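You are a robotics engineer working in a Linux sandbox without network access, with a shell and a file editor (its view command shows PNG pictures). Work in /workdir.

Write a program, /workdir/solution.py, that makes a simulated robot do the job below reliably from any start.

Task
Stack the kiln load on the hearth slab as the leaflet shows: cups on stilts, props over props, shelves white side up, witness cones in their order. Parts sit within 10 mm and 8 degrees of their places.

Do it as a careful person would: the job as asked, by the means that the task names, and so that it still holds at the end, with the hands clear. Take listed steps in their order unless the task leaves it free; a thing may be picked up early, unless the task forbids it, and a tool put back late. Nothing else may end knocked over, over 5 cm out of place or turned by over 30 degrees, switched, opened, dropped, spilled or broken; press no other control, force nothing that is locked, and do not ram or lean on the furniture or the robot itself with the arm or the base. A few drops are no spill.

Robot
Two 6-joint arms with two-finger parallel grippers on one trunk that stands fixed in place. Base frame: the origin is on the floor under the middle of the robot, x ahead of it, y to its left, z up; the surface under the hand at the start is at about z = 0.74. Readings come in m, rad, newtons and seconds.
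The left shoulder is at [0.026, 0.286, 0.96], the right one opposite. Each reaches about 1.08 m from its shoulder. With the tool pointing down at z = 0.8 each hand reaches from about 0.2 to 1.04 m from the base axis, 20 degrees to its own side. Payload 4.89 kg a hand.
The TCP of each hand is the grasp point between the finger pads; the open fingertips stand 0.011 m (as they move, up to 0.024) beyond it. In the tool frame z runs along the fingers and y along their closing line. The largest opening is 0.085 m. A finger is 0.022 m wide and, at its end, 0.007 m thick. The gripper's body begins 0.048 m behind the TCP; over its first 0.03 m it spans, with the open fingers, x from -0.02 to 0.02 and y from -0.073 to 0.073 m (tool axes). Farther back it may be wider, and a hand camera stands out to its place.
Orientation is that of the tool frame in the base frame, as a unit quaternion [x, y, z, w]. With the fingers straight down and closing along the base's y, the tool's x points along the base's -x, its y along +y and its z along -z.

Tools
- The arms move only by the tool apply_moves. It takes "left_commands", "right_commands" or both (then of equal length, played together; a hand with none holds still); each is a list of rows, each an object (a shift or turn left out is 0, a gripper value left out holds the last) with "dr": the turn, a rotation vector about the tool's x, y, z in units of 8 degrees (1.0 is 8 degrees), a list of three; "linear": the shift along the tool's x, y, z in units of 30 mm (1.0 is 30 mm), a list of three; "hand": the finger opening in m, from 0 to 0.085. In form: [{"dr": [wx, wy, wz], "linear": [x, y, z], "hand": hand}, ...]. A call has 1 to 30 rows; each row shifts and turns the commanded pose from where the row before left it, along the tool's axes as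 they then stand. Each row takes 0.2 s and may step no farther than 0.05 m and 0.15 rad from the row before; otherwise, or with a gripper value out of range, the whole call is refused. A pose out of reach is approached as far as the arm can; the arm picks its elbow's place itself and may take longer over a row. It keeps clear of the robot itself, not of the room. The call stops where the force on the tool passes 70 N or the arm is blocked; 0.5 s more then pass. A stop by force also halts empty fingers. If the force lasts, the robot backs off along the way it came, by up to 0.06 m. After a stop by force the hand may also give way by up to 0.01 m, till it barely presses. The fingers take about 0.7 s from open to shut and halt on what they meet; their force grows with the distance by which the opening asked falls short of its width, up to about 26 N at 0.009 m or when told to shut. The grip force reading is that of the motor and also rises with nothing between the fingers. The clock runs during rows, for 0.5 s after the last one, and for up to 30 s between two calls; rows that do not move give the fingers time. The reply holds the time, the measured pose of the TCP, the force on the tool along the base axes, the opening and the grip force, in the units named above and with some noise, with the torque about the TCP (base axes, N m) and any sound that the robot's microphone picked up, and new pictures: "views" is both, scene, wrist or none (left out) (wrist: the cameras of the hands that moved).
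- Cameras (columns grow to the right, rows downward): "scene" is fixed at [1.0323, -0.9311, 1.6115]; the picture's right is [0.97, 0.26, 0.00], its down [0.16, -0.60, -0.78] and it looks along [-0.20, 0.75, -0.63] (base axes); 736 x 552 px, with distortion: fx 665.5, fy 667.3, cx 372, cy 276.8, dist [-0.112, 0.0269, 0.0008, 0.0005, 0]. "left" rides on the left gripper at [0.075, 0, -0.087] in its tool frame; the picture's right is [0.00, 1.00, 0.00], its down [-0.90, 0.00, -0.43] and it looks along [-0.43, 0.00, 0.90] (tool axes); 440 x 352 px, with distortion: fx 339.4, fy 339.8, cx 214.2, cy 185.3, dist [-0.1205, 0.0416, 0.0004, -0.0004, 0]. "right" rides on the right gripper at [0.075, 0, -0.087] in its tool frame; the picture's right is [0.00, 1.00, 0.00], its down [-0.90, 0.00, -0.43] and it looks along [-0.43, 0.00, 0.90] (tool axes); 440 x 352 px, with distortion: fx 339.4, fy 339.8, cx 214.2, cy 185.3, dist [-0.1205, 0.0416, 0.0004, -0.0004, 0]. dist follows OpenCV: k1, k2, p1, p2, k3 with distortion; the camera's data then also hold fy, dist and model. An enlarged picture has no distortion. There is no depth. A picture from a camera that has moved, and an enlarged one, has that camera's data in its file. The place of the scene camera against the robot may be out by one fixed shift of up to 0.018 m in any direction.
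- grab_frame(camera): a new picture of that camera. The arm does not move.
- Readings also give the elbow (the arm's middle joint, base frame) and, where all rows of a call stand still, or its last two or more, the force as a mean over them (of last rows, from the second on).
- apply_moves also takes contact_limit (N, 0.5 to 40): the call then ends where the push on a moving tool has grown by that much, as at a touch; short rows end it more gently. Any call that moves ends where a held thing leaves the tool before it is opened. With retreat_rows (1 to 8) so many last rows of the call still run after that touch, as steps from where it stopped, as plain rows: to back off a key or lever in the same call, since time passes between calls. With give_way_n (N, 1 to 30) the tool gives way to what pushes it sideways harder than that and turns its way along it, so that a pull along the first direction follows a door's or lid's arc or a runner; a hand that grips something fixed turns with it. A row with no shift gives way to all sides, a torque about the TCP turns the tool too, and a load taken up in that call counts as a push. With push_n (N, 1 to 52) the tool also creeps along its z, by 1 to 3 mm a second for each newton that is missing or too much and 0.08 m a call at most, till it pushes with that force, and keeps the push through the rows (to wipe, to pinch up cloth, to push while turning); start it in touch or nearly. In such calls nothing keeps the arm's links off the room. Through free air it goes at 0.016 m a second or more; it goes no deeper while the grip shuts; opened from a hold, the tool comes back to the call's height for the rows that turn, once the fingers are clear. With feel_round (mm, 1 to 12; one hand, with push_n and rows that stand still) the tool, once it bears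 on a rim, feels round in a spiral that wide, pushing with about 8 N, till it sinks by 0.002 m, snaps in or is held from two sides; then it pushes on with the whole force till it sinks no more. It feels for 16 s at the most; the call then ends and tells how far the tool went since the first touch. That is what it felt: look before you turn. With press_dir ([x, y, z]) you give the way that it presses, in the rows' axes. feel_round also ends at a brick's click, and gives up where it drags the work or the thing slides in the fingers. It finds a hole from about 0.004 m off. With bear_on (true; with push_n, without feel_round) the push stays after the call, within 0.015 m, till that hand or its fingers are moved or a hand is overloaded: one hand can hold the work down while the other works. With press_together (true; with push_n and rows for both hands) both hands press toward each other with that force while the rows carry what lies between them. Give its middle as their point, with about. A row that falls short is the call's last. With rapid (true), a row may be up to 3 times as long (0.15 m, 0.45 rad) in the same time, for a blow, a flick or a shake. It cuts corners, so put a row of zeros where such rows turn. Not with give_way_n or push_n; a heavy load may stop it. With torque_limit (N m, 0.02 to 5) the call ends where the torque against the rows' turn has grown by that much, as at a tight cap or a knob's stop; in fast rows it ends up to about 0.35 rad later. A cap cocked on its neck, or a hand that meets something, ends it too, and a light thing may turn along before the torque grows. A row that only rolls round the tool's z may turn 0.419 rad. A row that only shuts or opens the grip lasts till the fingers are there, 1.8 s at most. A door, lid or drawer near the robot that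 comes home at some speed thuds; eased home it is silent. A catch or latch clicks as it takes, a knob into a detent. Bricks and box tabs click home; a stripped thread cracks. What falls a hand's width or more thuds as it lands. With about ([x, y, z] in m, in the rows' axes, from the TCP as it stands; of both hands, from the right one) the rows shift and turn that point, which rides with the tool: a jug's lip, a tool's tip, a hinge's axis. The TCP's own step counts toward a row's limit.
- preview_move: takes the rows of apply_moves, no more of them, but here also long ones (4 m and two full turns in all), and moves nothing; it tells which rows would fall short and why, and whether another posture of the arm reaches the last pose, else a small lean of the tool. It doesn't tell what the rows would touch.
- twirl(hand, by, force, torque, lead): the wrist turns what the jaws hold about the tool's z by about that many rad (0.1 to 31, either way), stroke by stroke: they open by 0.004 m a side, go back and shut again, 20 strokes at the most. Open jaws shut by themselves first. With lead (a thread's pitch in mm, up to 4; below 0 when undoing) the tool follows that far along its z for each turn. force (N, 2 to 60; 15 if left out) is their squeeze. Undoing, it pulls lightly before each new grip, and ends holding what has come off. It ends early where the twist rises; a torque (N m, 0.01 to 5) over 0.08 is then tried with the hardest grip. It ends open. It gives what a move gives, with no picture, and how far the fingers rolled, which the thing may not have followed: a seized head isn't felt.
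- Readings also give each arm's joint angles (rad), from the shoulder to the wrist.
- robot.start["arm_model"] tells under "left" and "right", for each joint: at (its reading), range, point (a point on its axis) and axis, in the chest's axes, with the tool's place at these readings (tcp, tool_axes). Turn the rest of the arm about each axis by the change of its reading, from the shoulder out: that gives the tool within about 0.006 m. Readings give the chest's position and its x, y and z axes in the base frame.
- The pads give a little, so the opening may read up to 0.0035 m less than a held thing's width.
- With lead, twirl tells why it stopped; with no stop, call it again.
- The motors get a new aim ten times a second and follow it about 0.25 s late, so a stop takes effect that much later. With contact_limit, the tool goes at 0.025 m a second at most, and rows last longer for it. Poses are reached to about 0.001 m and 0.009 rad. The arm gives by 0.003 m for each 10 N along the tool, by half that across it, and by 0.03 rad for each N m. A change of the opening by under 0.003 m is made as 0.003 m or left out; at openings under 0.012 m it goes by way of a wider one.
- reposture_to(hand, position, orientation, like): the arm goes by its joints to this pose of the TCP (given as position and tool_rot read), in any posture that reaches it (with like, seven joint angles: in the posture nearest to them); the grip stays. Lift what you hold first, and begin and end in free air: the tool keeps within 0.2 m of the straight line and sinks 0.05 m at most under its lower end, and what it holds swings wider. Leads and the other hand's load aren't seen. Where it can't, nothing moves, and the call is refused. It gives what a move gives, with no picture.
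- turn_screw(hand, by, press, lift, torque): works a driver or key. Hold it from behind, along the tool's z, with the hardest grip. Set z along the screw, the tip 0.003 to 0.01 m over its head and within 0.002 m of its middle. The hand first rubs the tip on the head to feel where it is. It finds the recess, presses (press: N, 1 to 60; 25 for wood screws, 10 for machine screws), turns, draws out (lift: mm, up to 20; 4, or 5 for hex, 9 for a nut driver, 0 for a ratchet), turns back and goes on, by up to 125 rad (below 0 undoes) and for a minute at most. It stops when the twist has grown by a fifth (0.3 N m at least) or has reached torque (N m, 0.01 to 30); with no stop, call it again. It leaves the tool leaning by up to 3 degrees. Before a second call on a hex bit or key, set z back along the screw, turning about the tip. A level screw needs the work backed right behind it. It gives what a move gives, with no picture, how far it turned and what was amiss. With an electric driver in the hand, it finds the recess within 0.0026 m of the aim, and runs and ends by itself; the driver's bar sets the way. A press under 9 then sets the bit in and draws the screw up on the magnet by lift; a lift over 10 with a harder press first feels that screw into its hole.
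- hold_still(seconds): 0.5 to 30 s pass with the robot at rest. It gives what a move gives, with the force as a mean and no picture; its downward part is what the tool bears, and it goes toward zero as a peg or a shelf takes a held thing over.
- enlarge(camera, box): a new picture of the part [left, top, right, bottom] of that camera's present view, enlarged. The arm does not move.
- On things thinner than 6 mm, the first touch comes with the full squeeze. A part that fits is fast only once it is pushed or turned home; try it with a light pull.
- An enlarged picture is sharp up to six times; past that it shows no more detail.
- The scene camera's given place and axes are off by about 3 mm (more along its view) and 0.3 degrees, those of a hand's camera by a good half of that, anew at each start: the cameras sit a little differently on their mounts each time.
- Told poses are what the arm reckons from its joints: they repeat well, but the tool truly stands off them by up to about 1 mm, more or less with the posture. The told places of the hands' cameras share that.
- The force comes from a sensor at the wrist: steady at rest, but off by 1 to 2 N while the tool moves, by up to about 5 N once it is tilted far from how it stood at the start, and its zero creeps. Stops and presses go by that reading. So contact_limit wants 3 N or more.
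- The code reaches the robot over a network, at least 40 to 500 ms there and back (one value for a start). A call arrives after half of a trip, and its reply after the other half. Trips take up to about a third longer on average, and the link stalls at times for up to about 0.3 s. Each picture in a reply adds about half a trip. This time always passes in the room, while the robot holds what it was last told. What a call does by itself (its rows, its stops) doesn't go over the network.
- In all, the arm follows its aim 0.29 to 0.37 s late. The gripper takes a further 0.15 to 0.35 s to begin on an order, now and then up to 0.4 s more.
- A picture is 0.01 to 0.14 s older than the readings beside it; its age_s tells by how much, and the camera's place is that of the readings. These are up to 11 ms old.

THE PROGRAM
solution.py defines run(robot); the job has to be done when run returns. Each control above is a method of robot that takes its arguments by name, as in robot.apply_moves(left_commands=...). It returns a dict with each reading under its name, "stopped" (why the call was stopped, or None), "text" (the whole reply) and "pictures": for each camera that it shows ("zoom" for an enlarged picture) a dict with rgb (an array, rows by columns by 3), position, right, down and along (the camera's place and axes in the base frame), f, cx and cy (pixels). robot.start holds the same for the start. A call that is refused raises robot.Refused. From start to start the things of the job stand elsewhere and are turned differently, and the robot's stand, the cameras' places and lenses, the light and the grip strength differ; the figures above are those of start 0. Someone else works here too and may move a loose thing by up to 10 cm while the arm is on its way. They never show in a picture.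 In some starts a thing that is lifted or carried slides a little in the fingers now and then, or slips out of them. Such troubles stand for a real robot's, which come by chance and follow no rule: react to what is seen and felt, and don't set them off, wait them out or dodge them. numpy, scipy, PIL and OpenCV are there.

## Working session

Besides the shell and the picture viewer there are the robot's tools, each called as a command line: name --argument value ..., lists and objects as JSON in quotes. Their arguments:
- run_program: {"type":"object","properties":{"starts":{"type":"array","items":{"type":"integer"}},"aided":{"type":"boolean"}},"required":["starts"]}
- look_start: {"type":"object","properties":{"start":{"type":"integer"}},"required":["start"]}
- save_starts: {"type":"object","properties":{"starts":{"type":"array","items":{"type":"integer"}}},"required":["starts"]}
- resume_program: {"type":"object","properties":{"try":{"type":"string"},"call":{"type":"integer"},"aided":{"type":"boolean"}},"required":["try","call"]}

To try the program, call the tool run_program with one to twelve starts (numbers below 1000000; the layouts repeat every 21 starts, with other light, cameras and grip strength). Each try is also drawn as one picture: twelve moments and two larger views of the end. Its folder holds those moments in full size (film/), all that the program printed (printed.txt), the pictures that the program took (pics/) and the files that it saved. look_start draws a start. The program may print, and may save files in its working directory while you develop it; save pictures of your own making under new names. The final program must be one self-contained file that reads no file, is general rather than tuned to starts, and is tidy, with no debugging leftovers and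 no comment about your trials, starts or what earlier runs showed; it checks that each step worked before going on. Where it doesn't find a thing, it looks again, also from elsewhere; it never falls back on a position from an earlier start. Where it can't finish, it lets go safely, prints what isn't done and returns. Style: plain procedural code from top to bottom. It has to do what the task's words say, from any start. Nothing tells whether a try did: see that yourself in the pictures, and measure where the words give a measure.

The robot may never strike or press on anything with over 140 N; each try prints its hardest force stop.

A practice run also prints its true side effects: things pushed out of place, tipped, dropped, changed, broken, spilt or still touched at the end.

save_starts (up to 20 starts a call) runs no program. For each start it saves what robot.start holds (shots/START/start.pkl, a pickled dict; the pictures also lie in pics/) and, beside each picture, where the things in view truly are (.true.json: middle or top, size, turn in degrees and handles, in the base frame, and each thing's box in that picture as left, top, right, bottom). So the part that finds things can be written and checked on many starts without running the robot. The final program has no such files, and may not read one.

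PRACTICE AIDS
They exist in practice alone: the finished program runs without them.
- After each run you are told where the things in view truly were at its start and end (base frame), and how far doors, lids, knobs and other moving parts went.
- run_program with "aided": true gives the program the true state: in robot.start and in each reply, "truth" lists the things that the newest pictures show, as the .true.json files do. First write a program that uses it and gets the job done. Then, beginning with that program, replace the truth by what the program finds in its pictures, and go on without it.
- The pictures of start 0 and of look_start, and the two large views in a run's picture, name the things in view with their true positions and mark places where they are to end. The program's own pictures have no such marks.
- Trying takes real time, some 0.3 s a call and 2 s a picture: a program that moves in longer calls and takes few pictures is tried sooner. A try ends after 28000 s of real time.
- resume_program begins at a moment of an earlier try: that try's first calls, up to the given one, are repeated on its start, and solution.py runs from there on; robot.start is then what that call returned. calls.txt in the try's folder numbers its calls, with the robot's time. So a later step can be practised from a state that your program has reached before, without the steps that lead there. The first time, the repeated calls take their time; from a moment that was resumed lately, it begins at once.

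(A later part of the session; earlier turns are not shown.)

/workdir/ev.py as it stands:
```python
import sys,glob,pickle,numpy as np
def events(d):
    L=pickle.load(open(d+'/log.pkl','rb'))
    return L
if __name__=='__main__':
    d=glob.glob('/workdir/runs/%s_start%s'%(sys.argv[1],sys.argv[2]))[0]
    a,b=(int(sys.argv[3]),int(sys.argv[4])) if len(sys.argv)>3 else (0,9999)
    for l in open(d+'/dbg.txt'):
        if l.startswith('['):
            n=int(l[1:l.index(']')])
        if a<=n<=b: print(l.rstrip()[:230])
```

run_program --starts '[258,259,260,261,262,263,264,265,266,267,268,269]' --aided true

```text
start 258: the program ran to its end; ended at 797 s after 290 calls; force stops 0; side effects: none; picture: runs/053_start258/film.png
truly, at the start (base frame, m): hearth slab middle [0.78, 0.004, 0.755], turned -43.0 degrees; tall kiln prop middle [0.626, 0.163, 0.772], turned -13.0 degrees; short kiln prop middle [0.651, 0.114, 0.765], turned 136.0 degrees; tall kiln prop middle [0.686, 0.347, 0.772], turned -56.0 degrees; short kiln prop middle [0.516, -0.085, 0.765], turned 43.0 degrees; tall kiln prop middle [0.741, 0.142, 0.772], turned 57.0 degrees; short kiln prop middle [0.675, 0.219, 0.765], turned -75.0 degrees; kiln stilt middle [0.532, -0.004, 0.746], turned 175.0 degrees; chalky espresso cup middle [0.566, 0.108, 0.761], turned 38.0 degrees; kiln stilt middle [0.569, 0.253, 0.746], turned -167.0 degrees; chalky espresso cup middle [0.52, 0.178, 0.761], turned -71.0 degrees; kiln shelf middle [1.018, -0.108, 0.826], turned 135.0 degrees; kiln shelf middle [1.047, -0.146, 0.826], turned 135.0 degrees; cone holder middle [0.771, -0.209, 0.746], turned -112.0 degrees; witness cone middle [0.891, -0.12, 0.76], turned -68.0 degrees; witness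 cone middle [1.079, -0.209, 0.76], turned 57.0 degrees
truly, at the end (base frame, m): hearth slab middle [0.78, 0.004, 0.755], turned -43.0 degrees; tall kiln prop middle [0.697, 0.001, 0.802], turned -6.0 degrees; short kiln prop middle [0.783, -0.081, 0.869], turned 131.0 degrees; short kiln prop middle [0.695, 0.002, 0.869], turned 47.0 degrees; tall kiln prop middle [0.784, -0.081, 0.802], turned 31.0 degrees; kiln stilt middle [0.818, -0.019, 0.776], turned 78.0 degrees; kiln stilt middle [0.753, 0.041, 0.776], turned -165.0 degrees; chalky espresso cup middle [0.818, -0.022, 0.804], turned -67.0 degrees; kiln shelf middle [0.779, 0.003, 0.839], turned -133.0 degrees; kiln shelf middle [0.778, 0.003, 0.898], turned -133.0 degrees; cone holder middle [0.772, -0.003, 0.85], turned -44.0 degrees; witness cone middle [0.773, -0.005, 0.868], turned -165.0 degrees; witness cone middle [0.793, -0.02, 0.868], turned -44.0 degrees; terracotta salt dish middle [0.772, -0.003, 0.914], turned -46.0 degrees
[141] Trouble: the holder has moved
[289] The load is stacked.

start 259: the program ran to its end; ended at 776 s after 286 calls; force stops 0; side effects: none; picture: runs/053_start259/film.png
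truly, at the start (base frame, m): hearth slab middle [0.806, 0.029, 0.755], turned -45.0 degrees; tall kiln prop middle [0.695, 0.103, 0.772], turned -145.0 degrees; short kiln prop middle [0.723, -0.079, 0.765], turned -160.0 degrees; tall kiln prop middle [0.52, 0.139, 0.772], turned 48.0 degrees; short kiln prop middle [0.624, 0.024, 0.765], turned -161.0 degrees; tall kiln prop middle [0.636, 0.257, 0.772], turned 30.0 degrees; short kiln prop middle [0.767, 0.186, 0.765], turned -90.0 degrees; kiln stilt middle [0.591, 0.087, 0.746], turned 65.0 degrees; chalky espresso cup middle [0.59, 0.188, 0.761], turned 118.0 degrees; kiln stilt middle [0.712, 0.385, 0.746], turned 121.0 degrees; chalky espresso cup middle [0.636, -0.076, 0.761], turned -38.0 degrees; kiln shelf middle [1.002, -0.124, 0.826], turned 135.0 degrees; kiln shelf middle [1.033, -0.161, 0.826], turned 135.0 degrees; cone holder middle [0.672, -0.151, 0.746], turned -136.0 degrees; witness cone middle [0.95, -0.248, 0.76], turned 109.0 degrees; witness cone middle [0.728, 0.162, 0.76], turned 89.0 degrees
truly, at the end (base frame, m): hearth slab middle [0.806, 0.029, 0.755], turned -45.0 degrees; tall kiln prop middle [0.805, -0.057, 0.802], turned -160.0 degrees; short kiln prop middle [0.805, -0.056, 0.869], turned -163.0 degrees; tall kiln prop middle [0.722, 0.029, 0.802], turned 35.0 degrees; short kiln prop middle [0.721, 0.028, 0.869], turned -93.0 degrees; kiln stilt middle [0.843, 0.003, 0.776], turned 75.0 degrees; chalky espresso cup middle [0.842, 0.004, 0.804], turned -41.0 degrees; kiln shelf middle [0.807, 0.03, 0.839], turned -135.0 degrees; kiln shelf middle [0.806, 0.029, 0.898], turned -135.0 degrees; cone holder middle [0.797, 0.021, 0.85], turned -44.0 degrees; witness cone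 middle [0.799, 0.022, 0.868], turned -44.0 degrees; witness cone middle [0.818, 0.004, 0.868], turned -44.0 degrees; terracotta salt dish middle [0.798, 0.02, 0.914], turned -139.0 degrees
[285] The load is stacked.

start 260: the program ran to its end; ended at 795 s after 269 calls; force stops 0; side effects: none; picture: runs/053_start260/film.png
truly, at the start (base frame, m): hearth slab middle [0.815, 0.066, 0.755], turned -43.0 degrees; tall kiln prop middle [0.695, -0.019, 0.772], turned -31.0 degrees; short kiln prop middle [0.685, 0.213, 0.765], turned 16.0 degrees; tall kiln prop middle [0.641, 0.184, 0.772], turned -143.0 degrees; short kiln prop middle [0.609, 0.266, 0.765], turned 43.0 degrees; tall kiln prop middle [0.575, 0.137, 0.772], turned 61.0 degrees; short kiln prop middle [0.709, 0.289, 0.765], turned 82.0 degrees; kiln stilt middle [0.484, 0.009, 0.746], turned -141.0 degrees; chalky espresso cup middle [0.631, 0.078, 0.761], turned 132.0 degrees; kiln stilt middle [0.749, 0.372, 0.746], turned -68.0 degrees; chalky espresso cup middle [0.559, 0.044, 0.761], turned 23.0 degrees; kiln shelf middle [1.024, -0.115, 0.826], turned 135.0 degrees; kiln shelf middle [1.058, -0.148, 0.826], turned 135.0 degrees; cone holder middle [0.589, -0.063, 0.746], turned -128.0 degrees; witness cone middle [0.902, -0.046, 0.76], turned -109.0 degrees; witness cone middle [0.777, -0.177, 0.76], turned -137.0 degrees
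truly, at the end (base frame, m): hearth slab middle [0.815, 0.066, 0.755], turned -43.0 degrees; tall kiln prop middle [0.819, -0.018, 0.802], turned -35.0 degrees; short kiln prop middle [0.73, 0.062, 0.869], turned 22.0 degrees; short kiln prop middle [0.818, -0.02, 0.869], turned 36.0 degrees; tall kiln prop middle [0.732, 0.063, 0.802], turned 59.0 degrees; kiln stilt middle [0.85, 0.038, 0.776], turned -45.0 degrees; chalky espresso cup middle [0.852, 0.04, 0.804], turned 11.0 degrees; kiln shelf middle [0.816, 0.065, 0.839], turned -132.0 degrees; kiln shelf middle [0.815, 0.066, 0.898], turned -132.0 degrees; cone holder middle [0.806, 0.057, 0.85], turned -42.0 degrees; witness cone middle [0.808, 0.059, 0.868], turned -42.0 degrees; witness cone middle [0.827, 0.04, 0.868], turned -42.0 degrees; terracotta salt dish middle [0.809, 0.057, 0.914], turned 3.0 degrees
[268] The load is stacked.

start 261: the program ran to its end; ended at 898 s after 302 calls; force stops 0; side effects: none; picture: runs/053_start261/film.png
truly, at the start (base frame, m): hearth slab middle [0.775, 0.064, 0.755], turned -43.0 degrees; tall kiln prop middle [0.62, 0.164, 0.772], turned -143.0 degrees; short kiln prop middle [0.588, 0.292, 0.765], turned -40.0 degrees; tall kiln prop middle [0.719, 0.345, 0.772], turned -106.0 degrees; short kiln prop middle [0.419, 0.052, 0.765], turned 72.0 degrees; tall kiln prop middle [0.688, 0.19, 0.772], turned -83.0 degrees; short kiln prop middle [0.666, 0.373, 0.765], turned -44.0 degrees; kiln stilt middle [0.521, 0.106, 0.746], turned -119.0 degrees; chalky espresso cup middle [0.636, -0.01, 0.761], turned 37.0 degrees; kiln stilt middle [0.711, -0.082, 0.746], turned -86.0 degrees; chalky espresso cup middle [0.472, 0.188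, 0.761], turned -147.0 degrees; kiln shelf middle [1.014, -0.116, 0.826], turned 0.0 degrees; kiln shelf middle [1.049, -0.15, 0.826], turned 0.0 degrees; cone holder middle [0.638, -0.126, 0.746], turned -92.0 degrees; witness cone middle [0.898, -0.139, 0.76], turned -95.0 degrees; witness cone middle [0.886, -0.045, 0.76], turned 80.0 degrees
truly, at the end (base frame, m): hearth slab middle [0.775, 0.064, 0.755], turned -43.0 degrees; tall kiln prop middle [0.779, -0.021, 0.802], turned -176.0 degrees; short kiln prop middle [0.69, 0.062, 0.869], turned 73.0 degrees; tall kiln prop middle [0.691, 0.06, 0.802], turned -65.0 degrees; short kiln prop middle [0.779, -0.021, 0.869], turned 99.0 degrees; kiln stilt middle [0.811, 0.04, 0.776], turned -162.0 degrees; chalky espresso cup middle [0.811, 0.043, 0.804], turned -152.0 degrees; kiln shelf middle [0.773, 0.063, 0.839], turned -132.0 degrees; kiln shelf middle [0.773, 0.064, 0.898], turned -132.0 degrees; cone holder middle [0.768, 0.055, 0.85], turned -42.0 degrees; witness cone middle [0.769, 0.058, 0.868], turned -42.0 degrees; witness cone middle [0.785, 0.038, 0.868], turned 78.0 degrees; terracotta salt dish middle [0.767, 0.056, 0.914], turned 102.0 degrees
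[225] Trouble: a move was stopped: stopped in row 6 (right hand): the held thing left the tool; the commanded 
[301] The load is stacked.

start 262: the program ran to its end; ended at 744 s after 268 calls; force stops 0; side effects: none; picture: runs/053_start262/film.png
truly, at the start (base frame, m): hearth slab middle [0.796, 0.033, 0.755], turned -50.0 degrees; tall kiln prop middle [0.628, 0.132, 0.772], turned -115.0 degrees; short kiln prop middle [0.692, 0.163, 0.765], turned 148.0 degrees; tall kiln prop middle [0.683, 0.221, 0.772], turned 37.0 degrees; short kiln prop middle [0.475, 0.08, 0.765], turned -61.0 degrees; tall kiln prop middle [0.723, 0.316, 0.772], turned 152.0 degrees; short kiln prop middle [0.558, 0.129, 0.765], turned 19.0 degrees; kiln stilt middle [0.65, -0.02, 0.746], turned 18.0 degrees; chalky espresso cup middle [0.538, -0.022, 0.761], turned 79.0 degrees; kiln stilt middle [0.604, 0.218, 0.746], turned 169.0 degrees; chalky espresso cup middle [0.633, 0.35, 0.761], turned 163.0 degrees; kiln shelf middle [0.942, -0.061, 0.826], turned 135.0 degrees; kiln shelf middle [0.97, -0.099, 0.826], turned 135.0 degrees; cone holder middle [0.735, -0.245, 0.746], turned 88.0 degrees; witness cone middle [0.623, -0.117, 0.76], turned -129.0 degrees; witness cone middle [0.649, -0.141, 0.76], turned 179.0 degrees
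truly, at the end (base frame, m): hearth slab middle [0.796, 0.033, 0.755], turned -50.0 degrees; tall kiln prop middle [0.79, -0.051, 0.802], turned -113.0 degrees; short kiln prop middle [0.789, -0.05, 0.869], turned 147.0 degrees; tall kiln prop middle [0.71, 0.04, 0.802], turned 33.0 degrees; short kiln prop middle [0.713, 0.04, 0.869], turned 25.0 degrees; kiln stilt middle [0.829, 0.006, 0.776], turned 72.0 degrees; chalky espresso cup middle [0.828, 0.008, 0.804], turned 161.0 degrees; kiln shelf middle [0.796, 0.034, 0.839], turned -140.0 degrees; kiln shelf middle [0.796, 0.035, 0.898], turned -139.0 degrees; cone holder middle [0.784, 0.028, 0.85], turned -49.0 degrees; witness cone middle [0.784, 0.026, 0.868], turned -169.0 degrees; witness cone middle [0.8, 0.009, 0.868], turned 72.0 degrees; terracotta salt dish middle [0.788, 0.029, 0.914], turned 58.0 degrees
[267] The load is stacked.

start 263: the program ran to its end; ended at 809 s after 280 calls; force stops 0; side effects: none; picture: runs/053_start263/film.png
truly, at the start (base frame, m): hearth slab middle [0.82, 0.04, 0.755], turned -44.0 degrees; tall kiln prop middle [0.75, 0.187, 0.772], turned 94.0 degrees; short kiln prop middle [0.651, 0.085, 0.765], turned 141.0 degrees; tall kiln prop middle [0.959, -0.031, 0.772], turned 12.0 degrees; short kiln prop middle [0.519, 0.068, 0.765], turned -23.0 degrees; tall kiln prop middle [0.616, 0.193, 0.772], turned 121.0 degrees; short kiln prop middle [0.558, -0.092, 0.765], turned 164.0 degrees; kiln stilt middle [0.425, 0.06, 0.746], turned -68.0 degrees; chalky espresso cup middle [0.717, -0.187, 0.761], turned -113.0 degrees; kiln stilt middle [0.722, 0.3, 0.746], turned 180.0 degrees; chalky espresso cup middle [0.688, 0.381,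 0.761], turned 89.0 degrees; kiln shelf middle [0.99, -0.146, 0.826], turned 135.0 degrees; kiln shelf middle [1.027, -0.177, 0.826], turned 135.0 degrees; cone holder middle [0.626, -0.016, 0.746], turned -38.0 degrees; witness cone middle [0.67, -0.075, 0.76], turned -82.0 degrees; witness cone middle [0.876, -0.3, 0.76], turned -102.0 degrees
truly, at the end (base frame, m): hearth slab middle [0.82, 0.04, 0.755], turned -44.0 degrees; tall kiln prop middle [0.734, 0.039, 0.802], turned 92.0 degrees; short kiln prop middle [0.82, -0.045, 0.869], turned 147.0 degrees; short kiln prop middle [0.733, 0.038, 0.869], turned -44.0 degrees; tall kiln prop middle [0.82, -0.045, 0.802], turned 118.0 degrees; kiln stilt middle [0.856, 0.016, 0.776], turned -162.0 degrees; chalky espresso cup middle [0.855, 0.018, 0.804], turned 88.0 degrees; kiln shelf middle [0.82, 0.04, 0.839], turned -134.0 degrees; kiln shelf middle [0.82, 0.041, 0.898], turned -133.0 degrees; cone holder middle [0.812, 0.033, 0.85], turned -44.0 degrees; witness cone middle [0.813, 0.035, 0.868], turned -45.0 degrees; witness cone middle [0.832, 0.012, 0.868], turned -164.0 degrees; terracotta salt dish middle [0.812, 0.032, 0.914], turned 46.0 degrees
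[28] Trouble: the fingers missed the first stilt
[30] Trouble: the first stilt is not where it was
[279] The load is stacked.

start 264: the program ran to its end; ended at 763 s after 272 calls; force stops 0; side effects: none; picture: runs/053_start264/film.png
truly, at the start (base frame, m): hearth slab middle [0.795, 0.059, 0.755], turned -31.0 degrees; tall kiln prop middle [0.734, 0.32, 0.772], turned 137.0 degrees; short kiln prop middle [0.462, 0.157, 0.765], turned -154.0 degrees; tall kiln prop middle [0.588, 0.143, 0.772], turned -44.0 degrees; short kiln prop middle [0.611, 0.255, 0.765], turned -170.0 degrees; tall kiln prop middle [0.735, 0.398, 0.772], turned -28.0 degrees; short kiln prop middle [0.611, 0.337, 0.765], turned -93.0 degrees; kiln stilt middle [0.583, 0.206, 0.746], turned 49.0 degrees; chalky espresso cup middle [0.557, -0.057, 0.761], turned 158.0 degrees; kiln stilt middle [0.504, 0.067, 0.746], turned -1.0 degrees; chalky espresso cup middle [0.68, -0.105, 0.761], turned 28.0 degrees; kiln shelf middle [1.022, -0.139, 0.826], turned 0.0 degrees; kiln shelf middle [1.054, -0.175, 0.826], turned 0.0 degrees; cone holder middle [0.748, -0.319, 0.746], turned 38.0 degrees; witness cone middle [0.886, -0.106, 0.76], turned 93.0 degrees; witness cone middle [0.606, -0.165, 0.76], turned 150.0 degrees
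truly, at the end (base frame, m): hearth slab middle [0.795, 0.059, 0.755], turned -31.0 degrees; tall kiln prop middle [0.712, 0.038, 0.802], turned -48.0 degrees; short kiln prop middle [0.714, 0.038, 0.869], turned -179.0 degrees; tall kiln prop middle [0.815, -0.023, 0.802], turned -29.0 degrees; short kiln prop middle [0.814, -0.024, 0.869], turned -98.0 degrees; kiln stilt middle [0.762, 0.087, 0.776], turned 89.0 degrees; chalky espresso cup middle [0.762, 0.088, 0.804], turned 157.0 degrees; kiln stilt middle [0.834, 0.043, 0.776], turned 88.0 degrees; chalky espresso cup middle [0.835, 0.042, 0.804], turned 27.0 degrees; kiln shelf middle [0.795, 0.06, 0.839], turned -121.0 degrees; kiln shelf middle [0.795, 0.059, 0.898], turned -121.0 degrees; cone holder middle [0.789, 0.048, 0.85], turned -30.0 degrees; witness cone middle [0.791, 0.051, 0.868], turned -30.0 degrees; witness cone middle [0.81, 0.035, 0.868], turned 90.0 degrees; terracotta salt dish middle [0.789, 0.05, 0.914], turned 79.0 degrees
[271] The load is stacked.

start 265: the program ran to its end; ended at 2696 s after 526 calls; force stops 0; side effects: none; picture: runs/053_start265/film.png
truly, at the start (base frame, m): hearth slab middle [0.803, 0.031, 0.755], turned -45.0 degrees; tall kiln prop middle [0.667, -0.008, 0.772], turned -81.0 degrees; short kiln prop middle [0.521, 0.012, 0.765], turned 91.0 degrees; tall kiln prop middle [0.703, 0.26, 0.772], turned -110.0 degrees; short kiln prop middle [0.511, 0.181, 0.765], turned 31.0 degrees; tall kiln prop middle [0.596, 0.085, 0.772], turned 26.0 degrees; short kiln prop middle [0.663, 0.308, 0.765], turned 74.0 degrees; kiln stilt middle [0.569, -0.053, 0.746], turned 179.0 degrees; chalky espresso cup middle [0.626, -0.103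, 0.761], turned -22.0 degrees; kiln stilt middle [0.667, 0.128, 0.746], turned 13.0 degrees; chalky espresso cup middle [0.488, -0.079, 0.761], turned 114.0 degrees; kiln shelf middle [1.012, -0.15, 0.826], turned 0.0 degrees; kiln shelf middle [1.055, -0.173, 0.826], turned 0.0 degrees; cone holder middle [0.625, 0.201, 0.746], turned 175.0 degrees; witness cone middle [0.928, -0.073, 0.76], turned -43.0 degrees; witness cone middle [0.803, -0.275, 0.76], turned -136.0 degrees
truly, at the end (base frame, m): hearth slab middle [0.803, 0.031, 0.755], turned -45.0 degrees; tall kiln prop middle [0.803, -0.053, 0.802], turned -79.0 degrees; short kiln prop middle [0.85, 0.077, 0.869], turned 88.0 degrees; tall kiln prop middle [0.719, 0.033, 0.802], turned -107.0 degrees; short kiln prop middle [0.719, 0.034, 0.869], turned 17.0 degrees; short kiln prop middle [0.803, -0.052, 0.869], turned 76.0 degrees; kiln stilt middle [0.838, 0.006, 0.776], turned 73.0 degrees; chalky espresso cup middle [0.837, 0.005, 0.804], turned 110.0 degrees; kiln shelf middle [0.804, 0.034, 0.839], turned -136.0 degrees; kiln shelf middle [0.545, -0.135, 0.744], turned -124.0 degrees; cone holder middle [0.797, 0.024, 0.85], turned -45.0 degrees; witness cone middle [0.78, 0.044, 0.868], turned -45.0 degrees; witness cone middle [0.795, 0.025, 0.868], turned 76.0 degrees; witness cone middle [0.818, 0.007, 0.868], turned -45.0 degrees; terracotta salt dish middle [0.729, -0.176, 0.751], turned 60.0 degrees
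[54] Trouble: a move was stopped: stopped in row 5 (right hand): the held thing left the tool; the commanded p
[248] Trouble: a move was stopped: stopped in row 20 (right hand): the held thing left the tool; the commanded
[271] Trouble: the second shelf was not found
[294] Trouble: the second shelf was not found
[525] Not done: pink cone, purple cone, first short prop, second shelf, dish

start 266: the program ran to its end; ended at 848 s after 292 calls; force stops 0; side effects: none; picture: runs/053_start266/film.png
truly, at the start (base frame, m): hearth slab middle [0.806, 0.028, 0.755], turned -45.0 degrees; tall kiln prop middle [0.667, -0.028, 0.772], turned -44.0 degrees; short kiln prop middle [0.748, 0.305, 0.765], turned 108.0 degrees; tall kiln prop middle [0.7, 0.238, 0.772], turned -103.0 degrees; short kiln prop middle [0.481, 0.144, 0.765], turned -165.0 degrees; tall kiln prop middle [0.508, 0.185, 0.772], turned -43.0 degrees; short kiln prop middle [0.68, 0.177, 0.765], turned 148.0 degrees; kiln stilt middle [0.654, -0.113, 0.746], turned 68.0 degrees; chalky espresso cup middle [0.614, 0.193, 0.761], turned -143.0 degrees; kiln stilt middle [0.579, -0.078, 0.746], turned 135.0 degrees; chalky espresso cup middle [0.635, 0.11, 0.761], turned 43.0 degrees; kiln shelf middle [1.006, -0.155, 0.826], turned 135.0 degrees; kiln shelf middle [1.037, -0.192, 0.826], turned 135.0 degrees; cone holder middle [0.725, -0.092, 0.746], turned -54.0 degrees; witness cone middle [0.62, -0.153, 0.76], turned -129.0 degrees; witness cone middle [0.674, -0.163, 0.76], turned 15.0 degrees
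truly, at the end (base frame, m): hearth slab middle [0.806, 0.028, 0.755], turned -45.0 degrees; tall kiln prop middle [0.722, 0.028, 0.802], turned -41.0 degrees; short kiln prop middle [0.718, 0.028, 0.869], turned 104.0 degrees; short kiln prop middle [0.807, -0.056, 0.869], turned -167.0 degrees; tall kiln prop middle [0.807, -0.057, 0.802], turned -37.0 degrees; kiln stilt middle [0.842, 0.001, 0.776], turned -163.0 degrees; chalky espresso cup middle [0.841, 0.002, 0.804], turned 105.0 degrees; kiln shelf middle [0.807, 0.03, 0.839], turned -135.0 degrees; kiln shelf middle [0.805, 0.029, 0.898], turned -135.0 degrees; cone holder middle [0.801, 0.02, 0.85], turned -44.0 degrees; witness cone middle [0.802, 0.018, 0.868], turned -164.0 degrees; witness cone middle [0.821, -0.001, 0.868], turned -164.0 degrees; terracotta salt dish middle [0.798, 0.02, 0.914], turned -30.0 degrees
[60] Trouble: the green cup is not where it was
[291] The load is stacked.

start 267: the program ran to its end; ended at 778 s after 276 calls; force stops 0; side effects: none; picture: runs/053_start267/film.png
truly, at the start (base frame, m): hearth slab middle [0.807, 0.013, 0.755], turned -45.0 degrees; tall kiln prop middle [0.633, -0.116, 0.772], turned 50.0 degrees; short kiln prop middle [0.739, -0.163, 0.765], turned 155.0 degrees; tall kiln prop middle [0.552, 0.258, 0.772], turned 50.0 degrees; short kiln prop middle [0.646, 0.138, 0.765], turned 107.0 degrees; tall kiln prop middle [0.583, 0.124, 0.772], turned 9.0 degrees; short kiln prop middle [0.618, 0.294, 0.765], turned 143.0 degrees; kiln stilt middle [0.76, 0.159, 0.746], turned -167.0 degrees; chalky espresso cup middle [0.508, 0.085, 0.761], turned -14.0 degrees; kiln stilt middle [0.573, 0.047, 0.746], turned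 57.0 degrees; chalky espresso cup middle [0.703, 0.421, 0.761], turned 154.0 degrees; kiln shelf middle [1.022, -0.121, 0.826], turned 135.0 degrees; kiln shelf middle [1.053, -0.158, 0.826], turned 135.0 degrees; cone holder middle [0.603, -0.042, 0.746], turned 103.0 degrees; witness cone middle [0.939, -0.186, 0.76], turned 128.0 degrees; witness cone middle [0.87, -0.332, 0.76], turned 178.0 degrees
truly, at the end (base frame, m): hearth slab middle [0.807, 0.013, 0.755], turned -45.0 degrees; tall kiln prop middle [0.806, -0.071, 0.802], turned 37.0 degrees; short kiln prop middle [0.806, -0.073, 0.869], turned 150.0 degrees; tall kiln prop middle [0.722, 0.013, 0.802], turned 52.0 degrees; short kiln prop middle [0.722, 0.013, 0.869], turned 112.0 degrees; kiln stilt middle [0.843, -0.013, 0.776], turned 73.0 degrees; chalky espresso cup middle [0.842, -0.013, 0.804], turned 149.0 degrees; kiln shelf middle [0.808, 0.012, 0.839], turned -135.0 degrees; kiln shelf middle [0.807, 0.012, 0.898], turned -135.0 degrees; cone holder middle [0.796, 0.004, 0.85], turned -46.0 degrees; witness cone middle [0.794, 0.005, 0.868], turned 73.0 degrees; witness cone middle [0.816, -0.018, 0.868], turned -167.0 degrees; terracotta salt dish middle [0.799, 0.006, 0.914], turned -119.0 degrees
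[256] Trouble: the dish has moved
[275] The load is stacked.

start 268: the program ran to its end; ended at 843 s after 292 calls; force stops 0; side effects: none; picture: runs/053_start268/film.png
truly, at the start (base frame, m): hearth slab middle [0.751, 0.006, 0.755], turned -136.0 degrees; tall kiln prop middle [0.627, 0.302, 0.772], turned 139.0 degrees; short kiln prop middle [0.659, 0.366, 0.765], turned -138.0 degrees; tall kiln prop middle [0.776, 0.377, 0.772], turned 140.0 degrees; short kiln prop middle [0.619, 0.071, 0.765], turned -124.0 degrees; tall kiln prop middle [0.644, 0.251, 0.772], turned -113.0 degrees; short kiln prop middle [0.492, 0.117, 0.765], turned 101.0 degrees; kiln stilt middle [0.612, 0.195, 0.746], turned 149.0 degrees; chalky espresso cup middle [0.542, -0.099, 0.761], turned 33.0 degrees; kiln stilt middle [0.593, 0.128, 0.746], turned -61.0 degrees; chalky espresso cup middle [0.713, 0.202, 0.761], turned -152.0 degrees; kiln shelf middle [1.032, -0.14, 0.826], turned 0.0 degrees; kiln shelf middle [1.056, -0.182, 0.826], turned 0.0 degrees; cone holder middle [0.701, -0.214, 0.746], turned -42.0 degrees; witness cone middle [0.817, -0.213, 0.76], turned 38.0 degrees; witness cone middle [0.761, -0.152, 0.76], turned 71.0 degrees
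truly, at the end (base frame, m): hearth slab middle [0.751, 0.006, 0.755], turned -136.0 degrees; tall kiln prop middle [0.667, 0.006, 0.802], turned 135.0 degrees; short kiln prop middle [0.667, 0.006, 0.869], turned -146.0 degrees; tall kiln prop middle [0.752, 0.091, 0.802], turned 118.0 degrees; short kiln prop middle [0.794, -0.038, 0.869], turned -125.0 degrees; tall kiln prop middle [0.793, -0.036, 0.802], turned -114.0 degrees; short kiln prop middle [0.752, 0.091, 0.869], turned 96.0 degrees; kiln stilt middle [0.725, -0.03, 0.776], turned -16.0 degrees; chalky espresso cup middle [0.724, -0.031, 0.804], turned -149.0 degrees; kiln shelf middle [0.752, 0.006, 0.839], turned -136.0 degrees; kiln shelf middle [0.752, 0.006, 0.898], turned -136.0 degrees; cone holder middle [0.743, 0.014, 0.85], turned -136.0 degrees; witness cone middle [0.725, -0.003, 0.868], turned -16.0 degrees; terracotta salt dish middle [0.744, 0.013, 0.914], turned 24.0 degrees
[49] Trouble: the blue cup is not where it was
[291] The load is stacked.

start 269: the program ran to its end; ended at 746 s after 272 calls; force stops 0; side effects: none; picture: runs/053_start269/film.png
truly, at the start (base frame, m): hearth slab middle [0.806, 0.029, 0.755], turned -45.0 degrees; tall kiln prop middle [0.631, -0.094, 0.772], turned -150.0 degrees; short kiln prop middle [0.682, 0.154, 0.765], turned 26.0 degrees; tall kiln prop middle [0.55, 0.219, 0.772], turned 169.0 degrees; short kiln prop middle [0.659, -0.022, 0.765], turned 59.0 degrees; tall kiln prop middle [0.777, 0.359, 0.772], turned -108.0 degrees; short kiln prop middle [0.647, 0.226, 0.765], turned 155.0 degrees; kiln stilt middle [0.566, -0.029, 0.746], turned 28.0 degrees; chalky espresso cup middle [0.6, 0.051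, 0.761], turned 67.0 degrees; kiln stilt middle [0.488, 0.154, 0.746], turned 106.0 degrees; chalky espresso cup middle [0.674, 0.384, 0.761], turned 172.0 degrees; kiln shelf middle [0.976, -0.079, 0.826], turned 135.0 degrees; kiln shelf middle [1.0, -0.121, 0.826], turned 135.0 degrees; cone holder middle [0.703, -0.166, 0.746], turned 39.0 degrees; witness cone middle [0.812, -0.217, 0.76], turned -104.0 degrees; witness cone middle [0.496, 0.048, 0.76], turned -114.0 degrees
truly, at the end (base frame, m): hearth slab middle [0.806, 0.029, 0.755], turned -45.0 degrees; tall kiln prop middle [0.721, 0.03, 0.802], turned -152.0 degrees; short kiln prop middle [0.722, 0.029, 0.869], turned 25.0 degrees; tall kiln prop middle [0.805, -0.057, 0.802], turned -103.0 degrees; short kiln prop middle [0.807, -0.056, 0.869], turned 159.0 degrees; chalky espresso cup middle [0.783, 0.067, 0.804], turned 70.0 degrees; kiln stilt middle [0.782, 0.066, 0.776], turned -42.0 degrees; kiln shelf middle [0.805, 0.029, 0.839], turned -135.0 degrees; kiln shelf middle [0.805, 0.029, 0.898], turned -134.0 degrees; cone holder middle [0.798, 0.023, 0.85], turned -44.0 degrees; witness cone middle [0.796, 0.024, 0.868], turned 76.0 degrees; witness cone middle [0.819, 0.006, 0.868], turned -44.0 degrees; terracotta salt dish middle [0.799, 0.022, 0.914], turned -133.0 degrees
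[271] The load is stacked.
```

```bash
cd /workdir && python3 ev2.py 053 265 | grep -v 'cone slid'; python3 ev.py 053 265 236 330 | cut -c1-170; python3 ev2.py 053 263 | head -8; python3 ev.py 053 263 24 34
```

```text
53_start265
   54 t=191.7 {'right': 'blue cup'} stopped in row 5 (right hand): the held thing left the tool; the comma
   142 t=463.0 holder slid [ 0.1 -0.2  2.9] base [ 0.2 -0.5 -2.9] tilt 0 open 0.0268
   248 t=736.4 short kiln prop moved [0.847, 0.074, 0.869] -> [0.85, 0.077, 0.869] yaw 89.0->88.0 tilt 0
   248 t=736.4 kiln shelf moved [0.801, 0.032, 0.841] -> [0.545, -0.135, 0.744] yaw -135.0->-124.0 tilt 180
   248 t=736.4 {'right': 'second shelf'} stopped in row 20 (right hand): the held thing left the tool; the comm
   248 heard: thud
   526 t=2695.1 witness cone moved [0.803, -0.275, 0.76] -> [0.818, 0.007, 0.868] yaw -136.0->-45.0 tilt 0
[237]   down 0.1 [0.  0.4] [-0.5  1.6  0.9]
[239]   look 0.80 [ 0.3 -0.1 -0. ] [ 0. -0.  0.]
[239]   off [ 0.1  0.5 -0. ] 129.9
[242]    looked 0 []
[242] second shelf right 2.6 tilt 60
[243]   look 0.94 [ 5.1 10.1 -2. ] [ 0.4 -0.3 -0.3]
[244]   again 0.95 [-1.3 -2.3  1.8]
[246]   grip 8.8 28.6 [ 0.4 -0.3  0.8]
[248]    !! call 248 stopped in row 20 (right hand): the held thing left the tool; the commanded pose is now the measured one ['heard: thud']
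[248] Trouble: a move was stopped: stopped in row 20 (right hand): the held thing left the tool; the commanded pose is now the measured one
[251]    check holder 0.70 0.66 [4.2 2.2 0. ]
[251]    check yellow cone 0.71 0.66 [2.5 1.9 0. ]
[251]    check pink cone 0.67 0.75 [2.9 1.9 0. ]
[251]    check second short prop 0.75 1.00 [2.1 3.3 0. ]
[251]    shelf 0.38 [809.7  36.4 902.1]
[251]    looked 0 ['second shelf']
[255]    check first shelf 0.76 0.51 [1.9 2.8 2.9]
[255]    check second short prop 0.73 0.83 [1.9 2.7 0. ]
[255]    shelf 0.32 [796.9  21.2 907.3]
[255]    looked 1 ['second shelf']
[263]    check first shelf 0.67 0.86 [ 1.7  3.4 -0.5]
[263]    check holder 0.72 0.68 [2.3 2.4 0. ]
[263]    check yellow cone 0.78 0.81 [2.8 3.4 0. ]
[263]    check pink cone 0.73 0.81 [3.2 2.5 0. ]
[263]    check purple cone 0.71 0.80 [3.4 2.9 0. ]
[263]    check first short prop 0.72 1.00 [3.  2.9 0. ]
[263]    shelf 0.27 [803.3  18.6 898.8]
[263]    looked 2 ['second shelf']
[271]    check first shelf 0.73 0.92 [ 1.5  3.2 -0.5]
[271]    check holder 0.76 0.66 [2.2 2.8 0. ]
[271]    check yellow cone 0.67 0.81 [2.5 2.2 0. ]
[271]    check pink cone 0.63 0.81 [3.1 1.6 0. ]
[271]    check purple cone 0.72 0.81 [3.5 2.7 0. ]
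[271]    check first short prop 0.76 1.00 [4.3 2.9 0. ]
[271]    check second short prop 0.77 1.00 [1.2 2.9 0. ]
[271]    shelf 0.24 [1004.9 -145.6  825. ]
[271]    looked 3 ['second shelf']
[271] Trouble: the second shelf was not found
[274]    check first shelf 0.75 0.68 [1.6 2.7 0.4]
[274]    check holder 0.78 0.66 [3.9 3.  0. ]
[274]    check pink cone 0.79 0.63 [3.4 2.8 0. ]
[274]    check second short prop 0.79 1.00 [2.5 3.5 0. ]
[274]    shelf 0.38 [808.9  37.9 904.2]
[274]    looked 0 ['second shelf']
[278]    check first shelf 0.75 0.50 [1.7 2.8 1.9]
[278]    check second short prop 0.75 0.91 [ 2.   2.9 -0. ]
[278]    shelf 0.30 [797.4  21.5 909.4]
[278]    looked 1 ['second shelf']
[286]    check first shelf 0.74 0.86 [ 1.5  3.2 -0.5]
[286]    check holder 0.81 0.68 [2.3 2.2 0. ]
[286]    check yellow cone 0.77 0.81 [2.7 3.4 0. ]
[286]    check pink cone 0.74 0.81 [3.4 2.7 0. ]
[286]    check purple cone 0.76 0.80 [3.3 2.4 0. ]
[286]    shelf 0.28 [803.8  18.7 898.4]
[286]    looked 2 ['second shelf']
[294]    check first shelf 0.74 0.92 [ 1.5  3.2 -0.6]
[294]    check holder 0.77 0.66 [2.2 2.5 0. ]
[294]    check yellow cone 0.74 0.81 [2.4 2.4 0. ]
[294]    check pink cone 0.68 0.81 [2.9 2.1 0. ]
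[294]    check purple cone 0.75 0.81 [3.1 2.4 0. ]
[294]    shelf 0.25 [1008.  -145.   815.6]
[294]    looked 3 ['second shelf']
[294] Trouble: the second shelf was not found
[297]    check first shelf 0.77 0.65 [2.  2.6 0.8]
[297]    check holder 0.79 0.66 [3.8 3.  0. ]
[297]    check yellow cone 0.77 0.66 [2.5 2.7 0. ]
[297]    check pink cone 0.70 0.68 [3.2 2.5 0. ]
[297]    check second short prop 0.76 1.00 [ 2.2  3.4 -0. ]
[297]    shelf 0.37 [808.6  37.9 903.1]
[297]    looked 0 ['second shelf']
[301]    check first shelf 0.76 0.51 [1.8 2.8 2.2]
[301]    check second short prop 0.76 0.83 [2.  3.2 0. ]
[301]    shelf 0.31 [796.9  21.6 910.2]
[301]    looked 1 ['second shelf']
[309]    check first shelf 0.73 0.86 [ 1.8  3.2 -0.7]
[309]    check holder 0.79 0.68 [2.3 2.3 0. ]
[309]    check yellow cone 0.78 0.81 [2.9 3.2 0. ]
[309]    check pink cone 0.71 0.81 [3.7 2.6 0. ]
[309]    check purple cone 0.74 0.80 [3.6 2.5 0. ]
[309]    shelf 0.27 [803.9  18.7 898.9]
[309]    looked 2 ['second shelf']
[317]    check first shelf 0.73 0.92 [ 1.7  3.2 -0.5]
[317]    check holder 0.76 0.66 [2.2 2.5 0. ]
[317]    check yellow cone 0.70 0.81 [2.5 2.  0. ]
[317]    check pink cone 0.68 0.81 [3.1 1.8 0. ]
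[317]    check purple cone 0.75 0.81 [3.2 2.1 0. ]
[317]    shelf 0.24 [1008.3 -143.1  816.7]
[317]    looked 3 ['second shelf']
[317] Trouble: the second shelf was not found
[320]    check first shelf 0.76 0.66 [2.1 2.4 0.3]
[320]    check holder 0.82 0.67 [3.5 2.9 0. ]
[320]    check pink cone 0.84 0.71 [4.1 3.6 0. ]
[320]    check second short prop 0.77 1.00 [2.7 3.6 0. ]
[320]    shelf 0.35 [805.8  37.8 897.5]
[320]    looked 0 ['second shelf']
[324]    check first shelf 0.74 0.50 [1.6 2.6 2. ]
[324]    check second short prop 0.67 0.84 [1.6 3.1 0. ]
[324]    shelf 0.29 [796.9  22.2 902.1]
[324]    looked 1 ['second shelf']
53_start263
   26 t=116.7 kiln stilt moved [0.425, 0.06, 0.746] -> [0.464, 0.101, 0.746] yaw -68.0->-64.0 tilt 0
   198 t=563.8 purple cone slid [  8.2  -0.4 -39.4] base [ 0.   0.6 40.2] tilt 0 open 0.014
   200 t=565.2 purple cone slid [-3.4  0.4 -0.4] base [-2.7  2.1 -0.3] tilt 0 open 0.014
   201 t=567.6 purple cone slid [  5.1  -0.  -27.3] base [-0.5  0.6 27.7] tilt 0 open 0.014
   202 t=569.7 purple cone slid [ 0.9  0.1 -4.5] base [-0.1 -0.   4.6] tilt 0 open 0.014
   204 t=572.8 purple cone slid [ 1.9  0.9 12.8] base [  1.4  -0.3 -12.9] tilt 0 open 0.014
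   205 t=576.8 purple cone slid [  1.5  -1.3 -14.1] base [ 0.2  1.9 14.1] tilt 0 open 0.014
[24]   look 0.89 [ 0.2 -0.2  0. ] [-0.  0. -0.]
[25]   again 0.91 [-0.   0.2 -0. ]
[27]   grip 25.2 0.0 [ 0.2 -0.2  0.6]
[28] Trouble: the fingers missed the first stilt
[29] first stilt right 1.3 tilt 12
[30]   look 0.00 [ 1.3 -0.2 -0. ] [ 0.  0. 58.]
[30] Trouble: the first stilt is not where it was
[34]    check blue cup 0.88 0.47 [ 3.3 -1.8  0. ]
[34]    found first stilt 0.85 [463.2 101.7 746.5] tilt 0
[34]    looked 0 []
[34] first stilt right 1.3 tilt 12
```

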